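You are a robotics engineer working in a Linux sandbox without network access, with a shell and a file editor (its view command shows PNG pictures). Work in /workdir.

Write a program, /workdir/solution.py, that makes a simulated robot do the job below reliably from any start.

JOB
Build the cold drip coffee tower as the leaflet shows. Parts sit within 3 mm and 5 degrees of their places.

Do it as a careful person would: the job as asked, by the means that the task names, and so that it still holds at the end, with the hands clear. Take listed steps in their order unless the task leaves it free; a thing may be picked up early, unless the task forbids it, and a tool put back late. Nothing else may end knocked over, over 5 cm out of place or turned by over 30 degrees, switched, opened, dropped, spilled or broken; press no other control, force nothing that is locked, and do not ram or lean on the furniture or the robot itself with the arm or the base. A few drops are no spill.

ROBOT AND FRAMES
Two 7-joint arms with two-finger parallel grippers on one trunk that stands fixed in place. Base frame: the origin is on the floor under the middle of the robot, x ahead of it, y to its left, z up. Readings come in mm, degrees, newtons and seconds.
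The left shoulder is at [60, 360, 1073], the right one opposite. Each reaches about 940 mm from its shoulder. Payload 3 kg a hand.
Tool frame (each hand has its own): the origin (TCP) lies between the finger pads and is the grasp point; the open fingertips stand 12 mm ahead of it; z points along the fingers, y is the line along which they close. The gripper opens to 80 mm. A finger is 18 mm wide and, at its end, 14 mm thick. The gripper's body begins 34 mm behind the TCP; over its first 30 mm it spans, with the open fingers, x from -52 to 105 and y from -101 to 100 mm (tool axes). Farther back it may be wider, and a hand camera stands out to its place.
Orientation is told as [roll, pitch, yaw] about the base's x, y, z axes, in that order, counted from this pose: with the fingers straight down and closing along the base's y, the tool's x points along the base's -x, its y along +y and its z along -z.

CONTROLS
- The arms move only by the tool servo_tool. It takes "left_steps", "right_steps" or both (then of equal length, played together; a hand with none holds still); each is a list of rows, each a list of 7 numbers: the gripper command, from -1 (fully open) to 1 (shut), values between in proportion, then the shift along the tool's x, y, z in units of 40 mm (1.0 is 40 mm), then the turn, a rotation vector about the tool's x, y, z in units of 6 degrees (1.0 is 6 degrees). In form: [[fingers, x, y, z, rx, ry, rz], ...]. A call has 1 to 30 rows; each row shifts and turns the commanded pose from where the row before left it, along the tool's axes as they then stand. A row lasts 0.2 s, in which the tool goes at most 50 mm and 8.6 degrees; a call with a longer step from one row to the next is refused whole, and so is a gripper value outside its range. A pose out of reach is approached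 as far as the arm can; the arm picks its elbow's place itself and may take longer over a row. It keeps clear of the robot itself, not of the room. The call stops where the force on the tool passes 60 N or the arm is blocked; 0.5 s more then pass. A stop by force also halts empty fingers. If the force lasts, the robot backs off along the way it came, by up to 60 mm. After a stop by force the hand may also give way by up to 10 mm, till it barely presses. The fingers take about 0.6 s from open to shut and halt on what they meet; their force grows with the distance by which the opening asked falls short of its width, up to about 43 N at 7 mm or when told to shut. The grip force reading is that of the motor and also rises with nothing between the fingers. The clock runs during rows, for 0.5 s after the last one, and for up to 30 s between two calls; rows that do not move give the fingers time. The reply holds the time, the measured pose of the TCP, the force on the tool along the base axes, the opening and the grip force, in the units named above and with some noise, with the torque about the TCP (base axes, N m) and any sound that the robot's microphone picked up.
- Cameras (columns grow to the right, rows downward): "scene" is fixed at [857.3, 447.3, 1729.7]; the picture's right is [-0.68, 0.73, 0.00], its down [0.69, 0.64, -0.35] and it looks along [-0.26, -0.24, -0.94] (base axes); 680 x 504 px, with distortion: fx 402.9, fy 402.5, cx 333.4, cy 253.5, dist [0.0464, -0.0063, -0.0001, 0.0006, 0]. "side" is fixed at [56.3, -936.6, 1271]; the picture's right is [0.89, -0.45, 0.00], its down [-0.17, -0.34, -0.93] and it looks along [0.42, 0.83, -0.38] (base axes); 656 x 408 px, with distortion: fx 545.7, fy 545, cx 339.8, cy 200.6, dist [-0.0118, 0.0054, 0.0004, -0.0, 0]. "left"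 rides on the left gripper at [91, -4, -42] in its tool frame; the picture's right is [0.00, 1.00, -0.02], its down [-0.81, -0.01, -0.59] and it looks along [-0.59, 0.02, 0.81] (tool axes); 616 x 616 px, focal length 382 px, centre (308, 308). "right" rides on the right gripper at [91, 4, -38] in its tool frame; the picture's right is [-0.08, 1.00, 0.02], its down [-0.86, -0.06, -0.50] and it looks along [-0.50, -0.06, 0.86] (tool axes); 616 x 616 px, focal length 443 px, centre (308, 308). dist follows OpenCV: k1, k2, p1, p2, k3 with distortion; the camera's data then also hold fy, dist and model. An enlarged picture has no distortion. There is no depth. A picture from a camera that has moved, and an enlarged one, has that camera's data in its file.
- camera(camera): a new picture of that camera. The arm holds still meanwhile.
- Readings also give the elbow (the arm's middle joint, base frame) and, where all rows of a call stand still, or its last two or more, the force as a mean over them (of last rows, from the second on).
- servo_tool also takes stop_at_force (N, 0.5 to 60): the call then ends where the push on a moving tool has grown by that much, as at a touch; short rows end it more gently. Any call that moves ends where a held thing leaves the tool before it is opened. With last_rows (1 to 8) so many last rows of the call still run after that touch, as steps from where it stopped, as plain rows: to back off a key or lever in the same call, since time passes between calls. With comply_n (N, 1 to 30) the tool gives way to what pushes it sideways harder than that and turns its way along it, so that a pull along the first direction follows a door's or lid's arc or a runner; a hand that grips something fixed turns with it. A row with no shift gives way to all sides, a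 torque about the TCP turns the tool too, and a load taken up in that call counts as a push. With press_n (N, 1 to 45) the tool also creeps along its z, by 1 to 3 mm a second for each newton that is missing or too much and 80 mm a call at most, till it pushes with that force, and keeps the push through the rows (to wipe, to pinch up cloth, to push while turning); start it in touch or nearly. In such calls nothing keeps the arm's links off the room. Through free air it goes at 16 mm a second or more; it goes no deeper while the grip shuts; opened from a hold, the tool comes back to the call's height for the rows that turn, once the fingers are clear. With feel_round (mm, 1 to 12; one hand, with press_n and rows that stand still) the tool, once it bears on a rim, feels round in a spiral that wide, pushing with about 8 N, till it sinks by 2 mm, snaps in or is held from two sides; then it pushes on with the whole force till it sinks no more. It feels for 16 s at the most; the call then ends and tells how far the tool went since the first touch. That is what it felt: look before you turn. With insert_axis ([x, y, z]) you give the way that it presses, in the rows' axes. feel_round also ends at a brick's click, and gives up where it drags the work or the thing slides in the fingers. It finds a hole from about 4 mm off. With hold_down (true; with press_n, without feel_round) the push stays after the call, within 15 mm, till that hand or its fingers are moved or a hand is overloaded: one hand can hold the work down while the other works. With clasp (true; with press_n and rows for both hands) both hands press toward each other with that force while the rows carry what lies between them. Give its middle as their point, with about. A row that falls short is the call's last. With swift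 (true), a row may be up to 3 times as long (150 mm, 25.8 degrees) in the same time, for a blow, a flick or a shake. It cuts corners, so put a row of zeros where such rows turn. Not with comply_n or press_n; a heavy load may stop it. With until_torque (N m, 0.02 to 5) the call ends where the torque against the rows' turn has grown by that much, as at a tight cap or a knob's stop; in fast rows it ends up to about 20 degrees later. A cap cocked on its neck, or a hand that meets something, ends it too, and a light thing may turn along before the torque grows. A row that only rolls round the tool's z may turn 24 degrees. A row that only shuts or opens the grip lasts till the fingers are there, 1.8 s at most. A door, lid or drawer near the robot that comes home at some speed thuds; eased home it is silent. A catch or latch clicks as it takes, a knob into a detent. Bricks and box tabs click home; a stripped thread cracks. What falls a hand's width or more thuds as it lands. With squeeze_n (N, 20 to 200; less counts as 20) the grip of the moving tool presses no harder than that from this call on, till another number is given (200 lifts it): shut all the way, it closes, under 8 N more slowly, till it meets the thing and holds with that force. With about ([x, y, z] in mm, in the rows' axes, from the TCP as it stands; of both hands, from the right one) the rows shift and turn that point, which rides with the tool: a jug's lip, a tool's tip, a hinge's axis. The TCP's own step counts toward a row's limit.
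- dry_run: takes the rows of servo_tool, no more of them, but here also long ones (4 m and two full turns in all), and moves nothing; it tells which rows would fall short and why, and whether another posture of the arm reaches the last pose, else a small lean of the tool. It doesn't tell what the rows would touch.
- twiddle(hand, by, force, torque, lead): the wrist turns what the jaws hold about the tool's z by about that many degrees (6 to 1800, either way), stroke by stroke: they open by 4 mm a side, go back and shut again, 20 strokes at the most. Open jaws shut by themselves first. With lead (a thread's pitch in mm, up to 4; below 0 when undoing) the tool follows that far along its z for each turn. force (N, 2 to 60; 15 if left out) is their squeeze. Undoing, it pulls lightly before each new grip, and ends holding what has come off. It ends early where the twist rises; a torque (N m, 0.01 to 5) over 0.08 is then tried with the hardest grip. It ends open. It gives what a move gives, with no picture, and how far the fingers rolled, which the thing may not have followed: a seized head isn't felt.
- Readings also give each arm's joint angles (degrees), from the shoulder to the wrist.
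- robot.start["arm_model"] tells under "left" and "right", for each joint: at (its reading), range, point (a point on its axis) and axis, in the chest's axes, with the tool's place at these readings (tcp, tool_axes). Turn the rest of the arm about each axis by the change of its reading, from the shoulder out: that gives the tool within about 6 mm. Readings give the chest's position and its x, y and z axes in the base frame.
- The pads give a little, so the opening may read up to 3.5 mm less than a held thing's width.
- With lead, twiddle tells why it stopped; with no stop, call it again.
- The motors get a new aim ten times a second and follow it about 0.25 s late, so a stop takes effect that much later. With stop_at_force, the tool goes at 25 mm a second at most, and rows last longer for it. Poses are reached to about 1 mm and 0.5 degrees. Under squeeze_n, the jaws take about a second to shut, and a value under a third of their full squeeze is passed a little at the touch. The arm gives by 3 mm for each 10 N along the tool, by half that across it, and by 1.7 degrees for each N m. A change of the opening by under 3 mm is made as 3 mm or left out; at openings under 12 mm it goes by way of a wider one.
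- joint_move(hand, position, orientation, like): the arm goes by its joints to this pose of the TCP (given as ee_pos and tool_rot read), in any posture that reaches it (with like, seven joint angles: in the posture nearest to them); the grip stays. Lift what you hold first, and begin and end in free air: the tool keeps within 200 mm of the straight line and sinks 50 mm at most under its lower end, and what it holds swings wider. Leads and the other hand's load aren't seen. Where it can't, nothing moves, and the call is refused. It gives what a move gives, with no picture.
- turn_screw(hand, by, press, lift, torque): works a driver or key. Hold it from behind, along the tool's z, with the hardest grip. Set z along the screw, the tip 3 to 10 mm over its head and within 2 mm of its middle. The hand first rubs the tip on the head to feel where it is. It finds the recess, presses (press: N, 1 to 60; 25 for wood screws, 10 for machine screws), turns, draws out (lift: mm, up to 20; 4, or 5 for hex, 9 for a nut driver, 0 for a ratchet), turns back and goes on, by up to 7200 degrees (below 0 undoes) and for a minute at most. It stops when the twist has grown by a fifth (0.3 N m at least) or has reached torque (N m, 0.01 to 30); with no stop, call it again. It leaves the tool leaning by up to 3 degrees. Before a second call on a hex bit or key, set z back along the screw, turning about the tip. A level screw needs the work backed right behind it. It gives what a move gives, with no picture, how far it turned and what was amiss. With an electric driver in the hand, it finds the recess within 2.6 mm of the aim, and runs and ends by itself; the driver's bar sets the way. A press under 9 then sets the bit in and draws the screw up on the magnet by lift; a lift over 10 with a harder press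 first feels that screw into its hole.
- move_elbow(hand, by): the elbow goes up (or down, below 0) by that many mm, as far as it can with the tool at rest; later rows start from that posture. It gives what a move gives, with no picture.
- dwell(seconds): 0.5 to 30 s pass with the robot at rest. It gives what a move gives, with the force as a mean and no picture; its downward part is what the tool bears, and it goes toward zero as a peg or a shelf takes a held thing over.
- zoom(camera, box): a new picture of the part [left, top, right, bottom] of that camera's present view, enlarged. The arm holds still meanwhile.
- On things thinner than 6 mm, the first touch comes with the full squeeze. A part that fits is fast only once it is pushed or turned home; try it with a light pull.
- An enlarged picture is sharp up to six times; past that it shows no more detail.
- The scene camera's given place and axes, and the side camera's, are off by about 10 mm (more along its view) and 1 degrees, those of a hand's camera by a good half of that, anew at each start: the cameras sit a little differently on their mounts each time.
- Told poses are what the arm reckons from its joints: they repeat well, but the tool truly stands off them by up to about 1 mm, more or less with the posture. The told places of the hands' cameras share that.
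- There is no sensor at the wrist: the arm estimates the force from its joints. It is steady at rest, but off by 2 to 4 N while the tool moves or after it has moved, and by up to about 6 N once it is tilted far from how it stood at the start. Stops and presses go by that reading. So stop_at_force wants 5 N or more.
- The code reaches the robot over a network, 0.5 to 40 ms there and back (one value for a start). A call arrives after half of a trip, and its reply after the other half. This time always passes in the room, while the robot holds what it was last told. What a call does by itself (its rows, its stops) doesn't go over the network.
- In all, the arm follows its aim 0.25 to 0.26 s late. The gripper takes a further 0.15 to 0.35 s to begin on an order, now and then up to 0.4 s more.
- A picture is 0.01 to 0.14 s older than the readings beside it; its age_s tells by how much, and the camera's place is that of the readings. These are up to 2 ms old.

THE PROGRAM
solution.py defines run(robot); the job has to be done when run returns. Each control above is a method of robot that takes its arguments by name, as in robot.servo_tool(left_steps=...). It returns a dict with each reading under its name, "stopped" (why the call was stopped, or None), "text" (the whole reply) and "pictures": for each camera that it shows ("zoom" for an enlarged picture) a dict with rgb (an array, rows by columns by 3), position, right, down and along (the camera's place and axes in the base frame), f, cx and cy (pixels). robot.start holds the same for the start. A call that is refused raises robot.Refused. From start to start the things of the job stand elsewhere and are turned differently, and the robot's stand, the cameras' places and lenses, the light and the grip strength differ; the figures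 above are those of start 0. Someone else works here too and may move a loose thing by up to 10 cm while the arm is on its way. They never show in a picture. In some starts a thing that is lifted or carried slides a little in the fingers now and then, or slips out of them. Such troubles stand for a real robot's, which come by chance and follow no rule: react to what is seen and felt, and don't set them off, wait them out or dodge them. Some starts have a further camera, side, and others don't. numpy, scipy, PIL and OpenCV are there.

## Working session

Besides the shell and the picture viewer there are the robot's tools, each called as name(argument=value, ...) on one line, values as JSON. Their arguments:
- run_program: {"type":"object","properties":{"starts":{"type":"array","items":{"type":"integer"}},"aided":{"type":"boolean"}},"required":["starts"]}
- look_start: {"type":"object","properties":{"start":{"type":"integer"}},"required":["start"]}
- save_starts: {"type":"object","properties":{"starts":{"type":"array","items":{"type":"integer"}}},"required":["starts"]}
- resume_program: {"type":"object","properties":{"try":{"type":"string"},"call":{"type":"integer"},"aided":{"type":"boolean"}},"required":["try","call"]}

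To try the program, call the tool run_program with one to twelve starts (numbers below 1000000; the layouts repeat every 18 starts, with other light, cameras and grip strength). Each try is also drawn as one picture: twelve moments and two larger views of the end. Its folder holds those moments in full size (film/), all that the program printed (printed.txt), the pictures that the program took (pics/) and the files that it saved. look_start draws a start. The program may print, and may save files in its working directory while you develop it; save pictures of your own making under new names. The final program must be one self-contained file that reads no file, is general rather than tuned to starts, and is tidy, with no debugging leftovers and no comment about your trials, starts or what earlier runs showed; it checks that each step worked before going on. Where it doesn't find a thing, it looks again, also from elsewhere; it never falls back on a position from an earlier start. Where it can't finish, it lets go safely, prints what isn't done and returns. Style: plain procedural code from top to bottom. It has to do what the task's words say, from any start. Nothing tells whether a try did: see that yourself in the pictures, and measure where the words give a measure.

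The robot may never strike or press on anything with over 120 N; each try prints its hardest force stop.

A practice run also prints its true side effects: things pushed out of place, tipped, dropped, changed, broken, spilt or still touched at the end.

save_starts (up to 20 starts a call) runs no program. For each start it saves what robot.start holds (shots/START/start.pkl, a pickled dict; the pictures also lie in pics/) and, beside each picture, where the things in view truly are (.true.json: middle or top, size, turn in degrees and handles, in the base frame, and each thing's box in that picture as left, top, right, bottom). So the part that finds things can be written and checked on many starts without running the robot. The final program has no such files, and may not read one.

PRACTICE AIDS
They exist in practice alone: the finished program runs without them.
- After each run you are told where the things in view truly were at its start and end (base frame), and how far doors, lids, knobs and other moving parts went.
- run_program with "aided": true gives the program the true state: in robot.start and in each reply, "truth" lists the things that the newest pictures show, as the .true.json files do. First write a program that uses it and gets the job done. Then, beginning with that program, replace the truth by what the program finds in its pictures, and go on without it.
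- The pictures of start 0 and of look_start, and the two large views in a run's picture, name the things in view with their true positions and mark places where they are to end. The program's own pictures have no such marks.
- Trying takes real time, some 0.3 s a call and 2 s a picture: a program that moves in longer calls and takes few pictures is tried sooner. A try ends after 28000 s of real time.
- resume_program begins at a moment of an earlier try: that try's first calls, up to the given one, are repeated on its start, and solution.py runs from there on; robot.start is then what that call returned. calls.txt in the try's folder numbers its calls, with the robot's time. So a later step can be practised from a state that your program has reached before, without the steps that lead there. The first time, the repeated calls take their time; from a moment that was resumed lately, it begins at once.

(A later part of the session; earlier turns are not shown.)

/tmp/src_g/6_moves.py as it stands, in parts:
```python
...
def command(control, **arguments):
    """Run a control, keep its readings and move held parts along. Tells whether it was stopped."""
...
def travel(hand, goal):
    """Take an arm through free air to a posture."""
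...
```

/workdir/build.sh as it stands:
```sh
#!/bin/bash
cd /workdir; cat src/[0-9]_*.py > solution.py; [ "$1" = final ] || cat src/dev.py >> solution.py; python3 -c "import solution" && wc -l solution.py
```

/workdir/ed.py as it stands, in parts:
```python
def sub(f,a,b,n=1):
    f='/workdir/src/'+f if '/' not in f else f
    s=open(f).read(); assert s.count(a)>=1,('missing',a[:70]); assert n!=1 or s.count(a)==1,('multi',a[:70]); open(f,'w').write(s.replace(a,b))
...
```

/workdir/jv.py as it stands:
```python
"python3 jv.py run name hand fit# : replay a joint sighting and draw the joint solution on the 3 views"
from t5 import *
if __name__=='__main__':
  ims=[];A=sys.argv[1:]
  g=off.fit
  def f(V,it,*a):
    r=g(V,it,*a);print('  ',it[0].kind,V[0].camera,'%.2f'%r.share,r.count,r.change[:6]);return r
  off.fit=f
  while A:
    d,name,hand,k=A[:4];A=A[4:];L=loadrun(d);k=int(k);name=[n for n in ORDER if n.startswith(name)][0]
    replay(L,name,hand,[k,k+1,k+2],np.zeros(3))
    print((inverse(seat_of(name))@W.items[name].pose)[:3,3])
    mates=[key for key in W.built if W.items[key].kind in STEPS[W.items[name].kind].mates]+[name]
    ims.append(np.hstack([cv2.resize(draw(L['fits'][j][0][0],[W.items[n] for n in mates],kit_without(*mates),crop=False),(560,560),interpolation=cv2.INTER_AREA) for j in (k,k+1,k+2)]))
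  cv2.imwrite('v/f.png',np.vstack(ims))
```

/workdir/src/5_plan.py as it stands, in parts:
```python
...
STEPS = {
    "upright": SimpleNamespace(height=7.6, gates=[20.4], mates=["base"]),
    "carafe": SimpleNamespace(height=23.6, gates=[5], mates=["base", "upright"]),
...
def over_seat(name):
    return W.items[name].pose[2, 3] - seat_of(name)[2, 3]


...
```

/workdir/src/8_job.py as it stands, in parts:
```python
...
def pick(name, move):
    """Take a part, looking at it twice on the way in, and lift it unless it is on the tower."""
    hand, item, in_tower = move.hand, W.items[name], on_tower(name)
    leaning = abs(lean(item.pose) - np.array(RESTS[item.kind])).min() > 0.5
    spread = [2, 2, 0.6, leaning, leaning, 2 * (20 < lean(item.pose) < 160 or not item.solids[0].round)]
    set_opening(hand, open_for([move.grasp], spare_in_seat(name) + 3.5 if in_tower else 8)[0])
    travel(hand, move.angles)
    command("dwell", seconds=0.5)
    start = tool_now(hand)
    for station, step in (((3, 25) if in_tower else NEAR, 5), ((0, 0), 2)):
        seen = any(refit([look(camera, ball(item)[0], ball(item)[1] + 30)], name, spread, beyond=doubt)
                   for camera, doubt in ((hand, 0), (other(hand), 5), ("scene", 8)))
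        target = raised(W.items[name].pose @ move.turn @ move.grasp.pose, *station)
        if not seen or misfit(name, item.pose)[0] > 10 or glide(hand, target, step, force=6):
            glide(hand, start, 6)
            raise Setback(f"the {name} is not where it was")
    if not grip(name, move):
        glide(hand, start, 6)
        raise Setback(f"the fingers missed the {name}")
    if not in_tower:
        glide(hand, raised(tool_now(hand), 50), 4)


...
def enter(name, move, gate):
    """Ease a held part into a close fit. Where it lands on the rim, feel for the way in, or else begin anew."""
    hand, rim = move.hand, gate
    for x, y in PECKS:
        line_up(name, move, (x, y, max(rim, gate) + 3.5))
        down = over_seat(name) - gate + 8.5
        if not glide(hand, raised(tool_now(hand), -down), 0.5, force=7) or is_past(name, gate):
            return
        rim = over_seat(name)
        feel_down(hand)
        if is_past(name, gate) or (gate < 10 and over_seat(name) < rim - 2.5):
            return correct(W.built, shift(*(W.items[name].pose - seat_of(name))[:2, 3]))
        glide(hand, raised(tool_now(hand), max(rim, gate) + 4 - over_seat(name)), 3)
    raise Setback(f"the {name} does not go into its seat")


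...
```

resume_program(try="029_start111", call=207, aided=true)

```text
start 111: the program ran to its end; ended at 438 s after 95 calls; force stops 0; side effects: none; picture: runs/031_start111/film.png
truly, at the start (base frame, mm): tower base middle [799.0, -36.0, 769.0], turned -95.0 degrees; tower upright middle [616.0, 67.0, 759.0], turned -95.0 degrees; tower upright middle [812.0, 342.0, 759.0], turned -36.0 degrees; pale shelf middle [771.0, 227.0, 761.0], turned -1.0 degrees; dark shelf middle [809.0, 125.0, 761.0], turned 12.0 degrees; glass carafe middle [659.0, -108.0, 801.0], turned 80.0 degrees; grounds glass middle [605.0, -267.0, 788.0], turned -149.0 degrees; shower screen middle [704.0, -339.0, 769.0], turned 76.0 degrees; water tank middle [684.0, -198.0, 802.0], turned -170.0 degrees; drip valve middle [810.0, -192.0, 829.0], turned 164.0 degrees; tank lid middle [873.0, -365.0, 764.0], turned -42.0 degrees; knock rod middle [641.0, -617.0, 811.0], turned -113.0 degrees; valve holder middle [810.0, -192.0, 769.0], turned -93.0 degrees; knock box middle [849.0, -556.0, 844.0], turned -65.0 degrees; door lever middle [403.0, 582.0, 1100.0], turned to -0.0 degrees (shut 0.0, open 40.0)
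truly, at the end (base frame, mm): tower base middle [803.0, -41.0, 769.0], turned -85.0 degrees; tower upright middle [798.0, 20.0, 890.0], turned -86.0 degrees; tower upright middle [808.0, -103.0, 890.0], turned 95.0 degrees; pale shelf middle [771.0, 227.0, 761.0], turned -1.0 degrees; dark shelf middle [809.0, 125.0, 761.0], turned 12.0 degrees; glass carafe middle [803.0, -42.0, 827.0], turned 135.0 degrees; grounds glass middle [605.0, -267.0, 788.0], turned -149.0 degrees; shower screen middle [704.0, -339.0, 769.0], turned 76.0 degrees; water tank middle [684.0, -198.0, 802.0], turned -170.0 degrees; drip valve middle [810.0, -192.0, 829.0], turned 164.0 degrees; tank lid middle [873.0, -365.0, 764.0], turned -42.0 degrees; door lever middle [403.0, 582.0, 1100.0], turned to -0.0 degrees (shut 0.0, open 40.0)
truly, parts that move: door lever turns from 0 (shut) to 40 (open) degrees: -0 at the start, -0 to -0 on the way, -0 at the end
['Setback: the carafe does not come over its seat', 'The tower is built.']
```

```bash
cd /workdir && grep -v "swing\|fit#\|check\|opening" runs/031_start111/dev.txt | head -40 | cut -c1-170
```

```text
   LIKELIEST#0 carafe ['s3', 'r4'] sh 0.77 n 259 [797.2 -34.7 832.2] lean 11 ([796.0, -35.0, 831.0], 9)
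   LIKELIEST#1 carafe ['s3', 'r4', 'r5'] sh 0.73 n 354 [796.1 -35.8 834.3] lean 10 ([796.0, -35.0, 831.0], 9)
SURVEY table 753.6 wide 1.061 tall 1.113 {'base': [799.0, -36.0], 'first up': [794.0, -97.0], 'second u': [804.0, 25.0], 'pale she': [771.0, 227.0], 'dark she': [810.0, 1
PICK carafe r[8,0,83 t90 ^ w51]3.0 t 347.4 state 0 call 23
   glide r 367.7 pick [ 53.2  -2.8 -16.6] left [ 0.2  0.4 -0. ] 0.1 dF [0.6 0.2 0. ] w 52.9 
   glide r 370.9 pick [24.1 -1.4 -8.3] left [ 0.4  0.5 -0.1] 0.3 dF [ 0.  -0.6  0.3] w 52.9 
   grip carafe 51.6 49.7 46.2 True
PLACE carafe r[8,0,83 t90 ^ w51]3.0 t 372.6 state 1 call 35
   joint [ 1.1 12.3  5.3] -> [ 0.2 10.6  4.1] lean 9.1
   glide r 376.6 line_up [ 5.6 -9.   4.6] left [ 6.2 -8.2  1.3] 77.4 dF [-2.6  0.1 -1.3] w 49.7 HIT
   joint [-0.1  9.3  7.3] -> [-0.8 13.1  7.4] lean 8.8
   glide r 379.0 line_up [ 9.  -9.   1.3] left [  8.7 -11.8  -2.1] 72.8 dF [-1.3  0.  -0.1] w 49.7 HIT
   joint [ 2.9 12.4 10.8] -> [ 8.8 14.3 10.4] lean 7.4
   glide r 382.0 line_up [ 13.  -17.   -1.8] left [ 12.4 -10.5   2.3] 75.3 dF [ 2.5 -2.4  1.2] w 49.7 HIT
   joint [ 2.8 13.5  6.3] -> [ 3.6 13.5  6.7] lean 7.0
   glide r 384.6 line_up [ 12.7 -11.3   1.9] left [13.2 -9.2  3.5] 77.6 dF [-0.6  3.  -0.6] w 49.7 HIT
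   glide r 385.5 place [0.  0.  6.5] left [-1.  -0.1  0.6] 0.3 dF [ 0.5 -0.9  0.1] w 49.7 
   glide r 389.6 place [-76.3 -21.6  35.3] left [ 0.1 -0.8 -0.4] 0.0 dF [ 0.3 -0.3  0. ] w 49.7 
Setback: the carafe does not come over its seat
PLACE carafe r[0,9,84 t90 ^ w51]3.9 t 391.0 state 2 call 56
   joint [-0.6 79.6 36.8] -> [ 0.5 78.8 37.5] lean 1.2
   glide r 400.0 line_up [ 79.9   7.1 -28.3] left [-0.4  0.3  0. ] 0.4 dF [-0.7 -0.4  0.7] w 49.7 
   joint [-0.2  0.1  9. ] -> [0.3 0.7 8.5] lean 0.7
   glide r 411.6 enter [  0.    0.  -11.7] left [-0.3 -0.7 -2.7] 0.5 dF [-0.1 -0.6  1. ] w 49.7 HIT
   joint [-0.2 -0.4 -0.2] -> [-0.4 -0.5 -0.5] lean 0.1
  before release carafe off [-0.4 -0.4 -0.5] ang 0.1 ('TRUE err', array([ 0.7, -0.3,  1.2]), 'tilt', 0, 'foot 23.3')
   glide r 418.3 let_go [-79.9  -6.3  10.8] left [0.5 0.4 0. ] 0.0 dF [-1.6 -1.4 -2.4] w 53.6 
   joint [-0.4 -0.5 -0.5] -> [-0.3  0.4  2.1] lean 0.1
  after release carafe off [-0.3  0.3  2.1] ang 0.1 ('TRUE err', array([-0.1,  0.7,  3.5]), 'tilt', 0, 'foot 23.3')
The tower is built.
```

```bash
cd /workdir && python3 - <<'E'
from ed import *
sub('8_job.py','''        travel(hand, move.angles)
        command("dwell", seconds=0.5)
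    try:''','''        travel(hand, move.angles)
    command("dwell", seconds=0.5)
    try:''')
E
python3 mkr.py 029_start111 end "def still_to_do(): return [n for n in ORDER[:3] if n not in W.built]"
```

```text
219137
```

resume_program(try="029_start111", call=207, aided=true)

```text
start 111: the program ran to its end; ended at 414 s after 73 calls; force stops 0; side effects: none; picture: runs/032_start111/film.png
truly, at the start (base frame, mm): tower base middle [799.0, -36.0, 769.0], turned -95.0 degrees; tower upright middle [616.0, 67.0, 759.0], turned -95.0 degrees; tower upright middle [812.0, 342.0, 759.0], turned -36.0 degrees; pale shelf middle [771.0, 227.0, 761.0], turned -1.0 degrees; dark shelf middle [809.0, 125.0, 761.0], turned 12.0 degrees; glass carafe middle [659.0, -108.0, 801.0], turned 80.0 degrees; grounds glass middle [605.0, -267.0, 788.0], turned -149.0 degrees; shower screen middle [704.0, -339.0, 769.0], turned 76.0 degrees; water tank middle [684.0, -198.0, 802.0], turned -170.0 degrees; drip valve middle [810.0, -192.0, 829.0], turned 164.0 degrees; tank lid middle [873.0, -365.0, 764.0], turned -42.0 degrees; knock rod middle [641.0, -617.0, 811.0], turned -113.0 degrees; valve holder middle [810.0, -192.0, 769.0], turned -93.0 degrees; knock box middle [849.0, -556.0, 844.0], turned -65.0 degrees; door lever middle [403.0, 582.0, 1100.0], turned to -0.0 degrees (shut 0.0, open 40.0)
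truly, at the end (base frame, mm): tower base middle [799.0, -35.0, 769.0], turned -95.0 degrees; tower upright middle [804.0, 26.0, 890.0], turned -95.0 degrees; tower upright middle [794.0, -97.0, 890.0], turned 85.0 degrees; pale shelf middle [771.0, 227.0, 761.0], turned -1.0 degrees; dark shelf middle [809.0, 125.0, 761.0], turned 12.0 degrees; glass carafe middle [799.0, -35.0, 827.0], turned 125.0 degrees; grounds glass middle [605.0, -267.0, 788.0], turned -149.0 degrees; shower screen middle [704.0, -339.0, 769.0], turned 76.0 degrees; water tank middle [684.0, -198.0, 802.0], turned -170.0 degrees; drip valve middle [810.0, -192.0, 829.0], turned 164.0 degrees; tank lid middle [873.0, -365.0, 764.0], turned -42.0 degrees; door lever middle [403.0, 582.0, 1100.0], turned to -0.0 degrees (shut 0.0, open 40.0)
truly, parts that move: door lever turns from 0 (shut) to 40 (open) degrees: -0 at the start, -0 to -0 on the way, -0 at the end
['The tower is built.']
```

```bash
cd /workdir && grep -v "swing\|fit#\|check\|opening" runs/032_start111/dev.txt | sed -n '4,40p' | cut -c1-170
```

```text
PICK carafe r[8,0,83 t90 ^ w51]3.0 t 349.0 state 0 call 25
   glide r 368.5 pick [ 54.3  -3.2 -16.3] left [-0.5 -0.2  0.8] 0.4 dF [ 1.7 -1.6  0.5] w 52.9 
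   glide r 371.8 pick [23.  -2.3 -7.8] left [-0.5 -0.4 -0.4] 0.3 dF [-0.5  0.6  0.6] w 52.9 
   grip carafe 51.6 49.7 45.6 True
PLACE carafe r[8,0,83 t90 ^ w51]3.0 t 373.4 state 1 call 37
   joint [ 0.1 12.3  5.7] -> [-0.2 11.3  4.7] lean 9.6
   glide r 377.7 line_up [-2.8  0.1  4.2] left [ 0.5 -0.4  0.3] 0.3 dF [ 0.6 -0.5 -0.8] w 49.7 
   joint [0.4 0.1 8.8] -> [ 0.2 -0.7  8. ] lean 0.3
   glide r 389.3 enter [  0.    0.  -12.3] left [-0.1 -0.3 -2. ] 0.2 dF [-2.  -1.5  4.9] w 49.7 
   joint [ 0.5 -0.1 -1. ] -> [ 0.3 -0.5 -0.9] lean 0.2
  before release carafe off [ 0.3 -0.3 -0.9] ang 0.2 ('TRUE err', array([0.2, 0.3, 0.9]), 'tilt', 0, 'foot 23.3')
   glide r 396.2 let_go [-79.7   6.9  10.8] left [0.4 1.2 2.6] 0.1 dF [ 0.4  1.9 -1.2] w 53.6 
   joint [ 0.3 -0.5 -0.9] -> [-0.1  0.2  0.9] lean 0.4
  after release carafe off [ 0.1 -0.   0.9] ang 0.4 ('TRUE err', array([0.5, 0. , 1.7]), 'tilt', 0, 'foot 23.3')
The tower is built.
```

```bash
cd /workdir && export OMP_NUM_THREADS=1 && python3 - <<'E'
from ed import *
sub('8_job.py','down = over_seat(name) - gate + 8.5','down = over_seat(name) + 8.5 - (0 if shallow else gate)')
sub('8_job.py','hand, rim = move.hand, gate\n','hand, rim, shallow = move.hand, gate, gate < 10\n')
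sub('8_job.py','(gate < 10 and over_seat','(shallow and over_seat')
E
cat off.py | head -12; R=$(cd runs; ls -d 02[789]_start*); (time python3 t5.py $R upright > /tmp/a0.txt) 2>&1 | grep real & sleep 8; sed -i 's/gates=\[20.4\], mates=\["base"\]/gates=[20.4], mates=["base", "upright"]/' src/5_plan.py; python3 t5.py $R upright > /tmp/a1.txt; wait; paste /tmp/a0.txt /tmp/a1.txt | sed 's/[a-z]*#[0-9]* //g' | cut -c1-200
```

```text
import glob,pickle,time,sys
import tools
from tools import truth,mont
exec(compile(''.join(open(f).read() for f in sorted(glob.glob('/workdir/src/[0-9]_*.py'))),'/tmp/all.py','exec'))
open('/tmp/all.py','w').write(''.join(open(f).read() for f in sorted(glob.glob('/workdir/src/[0-9]_*.py'))))
np.set_printoptions(suppress=True,precision=2,linewidth=200,legacy='1.25')
NAMES={'base':'tower base','upright':'tower upright','carafe':'glass carafe'}
def boot(s):
    st=W.reply=pickle.load(open(f'/workdir/shots/{s}/start.pkl','rb'));W.arms={};W.held={};W.table=0;W.post_aim={};W.tried=[]
    W.random=np.random.default_rng(0);W.trim={h:np.zeros(13) for h in HANDS}
    for h in HANDS: learn_arm(h,st)
    W.told_mount={h:inverse(tool_now(h))@camera_pose(st['pictures'][h]) for h in HANDS}
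real	1m54.693s
30 [ 0.4 -0.6 0.7] [ 0.4 -0.7 0.1]	30 [ 0.4 -0.6 0.7] [ 0.4 -0.7 0.3]
37 [ 0.9 3.1 -1.3] [-0.2 4.6 -1. ]	37 [ 0.9 3.1 -1.3] [-1.  2.7 -0. ]
45 [0.4 0.2 0.9] [ 1. -0.6 0.2]	45 [0.4 0.2 0.9] [ 1.2 -0.6 0.2]
48 [1.3 0.2 0.3] [0.5 0.3 0. ]	48 [1.3 0.2 0.3] [0.2 0.4 0.1]
53 [ 0.9 0.1 -0.4] [0. 0.2 0.4]	53 [ 0.9 0.1 -0.4] [-0.1 0.2 0.3]
54 	54 
55 [ 0.5 0.9 -0.8] [-1.5 -0.1 -0.4]	55 [ 0.5 0.9 -0.8] [-1.3 -0.6 0.1]
63 [-3.1 1.3 1.4] [ 0.7 -0.4 0.1]	63 [-3.1 1.3 1.4] [ 0.9 -0.4 0. ]
64 [ 0.7 -0.6 -0.1] [ 1.3 -1.6 1.2]	64 [ 0.7 -0.6 -0.1] [ 1.4 -1.5 1.1]
65 [ 3. -3.3 -5.1] [ 0.7 -0.1 -0.7]	65 [ 3. -3.3 -5.1] [ 0.4 -0.3 -1.4]
66 	66 
68 [ 0.1 -2. -0.8] [ 0.5 -0.1 0.8]	68 [ 0.1 -2. -0.8] [0. 0.4 1.1]
54 [ 1.5 0.1 -0. ] [ 1.4 0.8 -0.3]	54 [ 1.5 0.1 -0. ] [ 0.6 1.1 -0.1]
66 [-1.5 2.5 3.2] [-1. -0.  1.3]	66 [-1.5 2.5 3.2] [-1.  0.4 1.6]
74 [ 1. -0.  0.4] [0.2 0.3 0.4]	74 [ 1. -0.  0.4] [0.2 0.4 0.4]
75 [ 0.1 -1.4 1.6] [0.4 0.5 0.1]	75 [ 0.1 -1.4 1.6] [0.3 0.4 0.1]
76 [-0.8 -1.  1.2] [-1.6 1.3 2.3]	76 [-0.8 -1.  1.2] [-1.  1.4 2.4]
77 [ 0.6 0.3 -0.6] [-1.9 -3. -1.9]	77 [ 0.6 0.3 -0.6] [-1.7 -2.8 -1.8]
78 [1. 1. 0.5] [-3.5 1.5 2.8] [ 0.4 -0.1 5. ] [0.1 1.3 4.4]	78 [1. 1. 0.5] [-1.5 0.9 1.7] [ 1. -0.8 4.4] [0.3 0.9 4.7]
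79 [ 0.8 -0.1 -0. ] [ 0.1 -0.3 0.4]	79 [ 0.8 -0.1 -0. ] [ 0.1 -0.3 0.4]
80 [ 0.3 -0.5 -0.4] [ 0.3 0.1 -0.1]	80 [ 0.3 -0.5 -0.4] [ 0.2 0.1 -0. ]
85 [ 0. -0.2 0.3] [0.7 0.2 0.2]	85 [ 0. -0.2 0.3] [0.6 0.3 0.2]
87 [-0.1 0.4 0. ] [ 0.2 0.4 -0.3]	87 [-0.1 0.4 0. ] [ 0.3 0.4 -0.3]
88 [-0.2 0.3 0.3] [-1.  0.2 1. ]	88 [-0.2 0.3 0.3] [-0.7 0.1 0.3]
100 [-0.2 0.  0.6] [0.4 1.5 1.1]	100 [-0.2 0.  0.6] [1. 1.5 1.3]
101 [-0.9 2.4 -0.6] [-0.4 0.5 -2.4]	101 [-0.9 2.4 -0.6] [-0.6 -0.5 0.2]
102 [ 0.4 -0.9 1.2] [ 0.3 0.3 -0. ]	102 [ 0.4 -0.9 1.2] [0.2 0.4 0. ]
104 [0.9 0.7 0.1] [-0.1 0.  1.2]	104 [0.9 0.7 0.1] [-0.2 0.  1.2]
107 [2.9 4.1 1. ] [-1.2 -1. -0.8]	107 [2.9 4.1 1. ] [-1.3 -2.3 -1.8]
109 [ 0.9 1.6 -2.1] [-0.5 0.4 -0.9]	109 [ 0.9 1.6 -2.1] [-0.4 0.4 -0.9]
111 [ 0.1 -0.3 0.6] [0.7 0.5 0.2]	111 [ 0.1 -0.3 0.6] [0.9 0.4 0.1]
112 [0. 0.4 0.6] [ 0.1 -1.5 1.5]	112 [0. 0.4 0.6] [ 0.1 -1.5 1.4]
114 [-0.3 0. -0.5] [-4.1 1.5 4.6] [ 0.8 -0.3 7.1] [0.3 0.4 8. ] [-3.2 0.4 4.6] [-0. -0.7 7.2] [-0.1 0.9 8.2]	114 [-0.3 0. -0.5] [-1.2 1.4 1.7] [ 1.1 -0.2 6.4] [1. 0.4 6.4] [0.1 0.3 1.5] [ 0.1 -0.8 7.2
91 [-0.6 -0.3 0. ] [-0.3 -0.5 0.2]	91 [-0.6 -0.3 0. ] [-0.3 -0.5 0.2]
92 [-0.1 0.6 1.1] [-0.6 0.7 -0.1]	92 [-0.1 0.6 1.1] [-0.6 0.8 -0. ]
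99 [ 0.8 0. -0.3] [ 0.3 0. -0.4]	99 [ 0.8 0. -0.3] [ 0.3 0.1 -0.2]
upright mean [0.03 0.22 0.78] rms [1.18 1.25 2.35]	upright mean [0.21 0.16 0.63] rms [1.05 1.19 1.94]
```

```bash
cd /workdir && export OMP_NUM_THREADS=1 && grep "^37 \|^65 \|^107 \|^66 .*#\|^63 " /tmp/a1.txt; for d in 027_start37 027_start65 029_start107; do grep -m1 "PLACE first" runs/$d/dev.txt; done
```

```text
37 fir#29 [ 0.9 3.1 -1.3] sec#59 [-1.  2.7 -0. ]
63 fir#21 [-3.1 1.3 1.4] sec#51 [ 0.9 -0.4 0. ]
65 fir#22 [ 3. -3.3 -5.1] sec#52 [ 0.4 -0.3 -1.4]
66 fir#64 [-1.5 2.5 3.2] sec#96 [-1.  0.4 1.6]
107 fir#15 [2.9 4.1 1. ] sec#52 [-1.3 -2.3 -1.8]
PLACE first upright l[9,0,86 t75 ^ w53]1.9 t 141.1 state 1 call 62
PLACE first upright l[9,0,87 t75 ^ w53]1.8 t 178.6 state 3 call 81
PLACE first upright l[9,0,110 t75 ^ w60]1.6 t 129.3 state 1 call 63
```

```bash
cd /workdir && export OMP_NUM_THREADS=1 && python3 jv.py 027_start37 first left 29 027_start65 first left 22 029_start107 first left 15 | grep -v "^   upright" && python3 -c "
import cv2;i=cv2.imread('v/f.png');cv2.imwrite('v/f.png',cv2.resize(i,None,fx=.8,fy=.8,interpolation=cv2.INTER_AREA))"
```

```text
   base left 0.00 0 [0. 0. 0. 0. 0. 0.]
   base right 0.84 150 [-1.3   1.03 -0.16  0.    0.    0.33]
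   base scene 0.71 31 [ 0.08 -1.88  0.12 -0.   -0.    0.08]
   base left 0.00 0 [0. 0. 0. 0. 0. 0.]
   base right 0.84 150 [-1.42  1.06 -0.22  0.    0.    0.42]
   base scene 0.70 32 [-0.08 -1.83  0.1  -0.   -0.    0.14]
[-0.54  0.9  21.68]
   base left 0.00 0 [0. 0. 0. 0. 0. 0.]
   base right 0.66 166 [-0.74  1.63 -0.22 -0.   -0.    0.08]
   base scene 0.70 33 [ 1.19 -2.36  0.47  0.   -0.   -0.13]
   base left 0.00 0 [0. 0. 0. 0. 0. 0.]
   base right 0.66 166 [-1.1   0.84 -0.93  0.    0.    0.21]
   base scene 0.66 32 [ 1.07 -2.76  0.49  0.   -0.   -0.05]
[-1.16 -1.48 20.69]
   base left 0.93 14 [-0.57  1.48 -0.35  0.    0.    0.21]
   base right 0.96 259 [ 1.65  1.67  0.95 -0.   -0.   -0.01]
   base scene 0.67 72 [ 1.73 -1.29 -0.06 -0.    0.   -0.01]
   base left 1.00 12 [-0.    1.63 -0.24  0.    0.    0.15]
   base right 0.96 261 [ 1.93  1.75  1.04 -0.   -0.   -0.03]
   base scene 0.67 72 [ 2.03 -1.18 -0.09 -0.    0.   -0.03]
[ 1.54  0.15 27.28]
```

View /workdir/v/f.png

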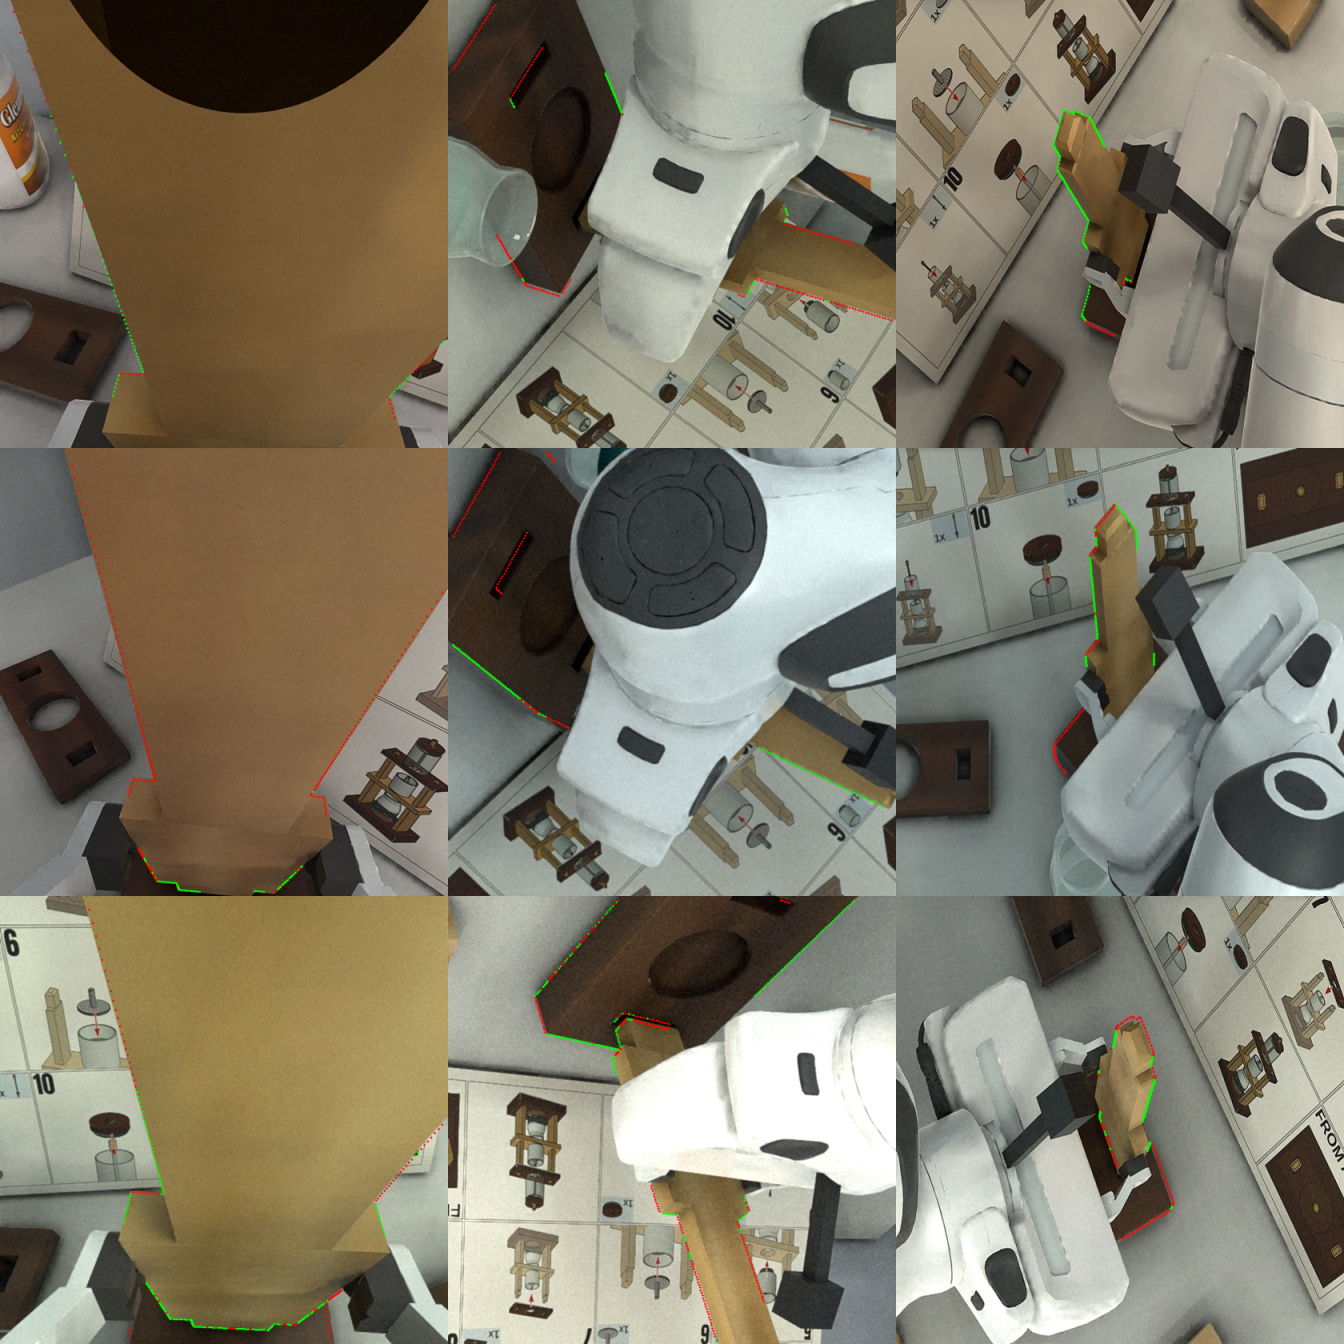

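```bash
cd /workdir
./build.sh && cat sm.py fin.py
```

```text
2100 solution.py
"python3 sm.py 014 [starts] : compact summary of dev.txt"
import sys,glob,re
run=sys.argv[1]
ds=sorted(glob.glob(f'runs/{run}_start*'),key=lambda d:int(d.split('start')[1]))
for d in ds:
    s=d.split('start')[1]
    if sys.argv[2:] and s not in sys.argv[2:]: continue
    try: L=open(d+'/dev.txt').read().split('\n')
    except FileNotFoundError: print(d,'no dev.txt'); continue
    out=[];hits=0;cur=None
    for l in L:
        if l.startswith('SURVEY'): out.append(l[7:l.index('{')])
        elif l.startswith(('PICK','HAND_OVER','PLACE','LAY')):
            m=re.match(r'(\S+) (.*?) ([lr])\[.*\](\S+) t',l)
            nm=''.join(w[:3] for w in m[2].split())
            if nm!=cur: out.append('| '+nm); cur=nm
            out.append({'PICK':'','HAND_OVER':'>','PLACE':'=','LAY_DOWN':'_'}[m[1]]+m[3]+m[4]); hits=0
        elif 'enter [' in l and l.endswith('HIT'): hits+=1
        elif 'after release' in l:
            f=re.search(r"'foot (\S+)'",l)
            if hits: out.append('x%d'%hits)
        elif l.startswith('   !') and l.split()[3]!='hardest': out.append('<'+l[5:110]+'>')
        elif 'REFUSED' in l: out.append('REF')
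        elif l and not l.startswith(' '): out.append('\n    **'+l[:120])
    print(s,' '.join(out))
"final true offsets from the base (aided runs)"
import glob,pickle,sys,numpy as np
for r in sys.argv[1:]:
  for d in sorted(glob.glob(f'runs/{r}_start*')):
    if 'tower is built' not in open(d+'/dev.txt').read(): continue
    L=pickle.load(open(d+'/dev.pkl','rb'));T={t['name']:t for t in L['truth']}
    b=T['tower base'];a=np.radians(b['yaw']);R=np.array([[np.cos(a),-np.sin(a)],[np.sin(a),np.cos(a)]])
    print(d[5:],'%.2f'%L['end']['wide'],' '.join('%s %4.1f%5.1f%s'%(n.split()[-1][:3],*(o:=(np.array(T[n]['centre'])-b['centre'])[:2]@R),'!' if np.hypot(*o)>2.1 else ' ')+('t%d'%T[n]['tilt'] if T[n]['tilt']>1 else '') for n in ('glass carafe','pale shelf','grounds glass','shower screen','dark shelf','water tank','drip valve','tank lid')))
```

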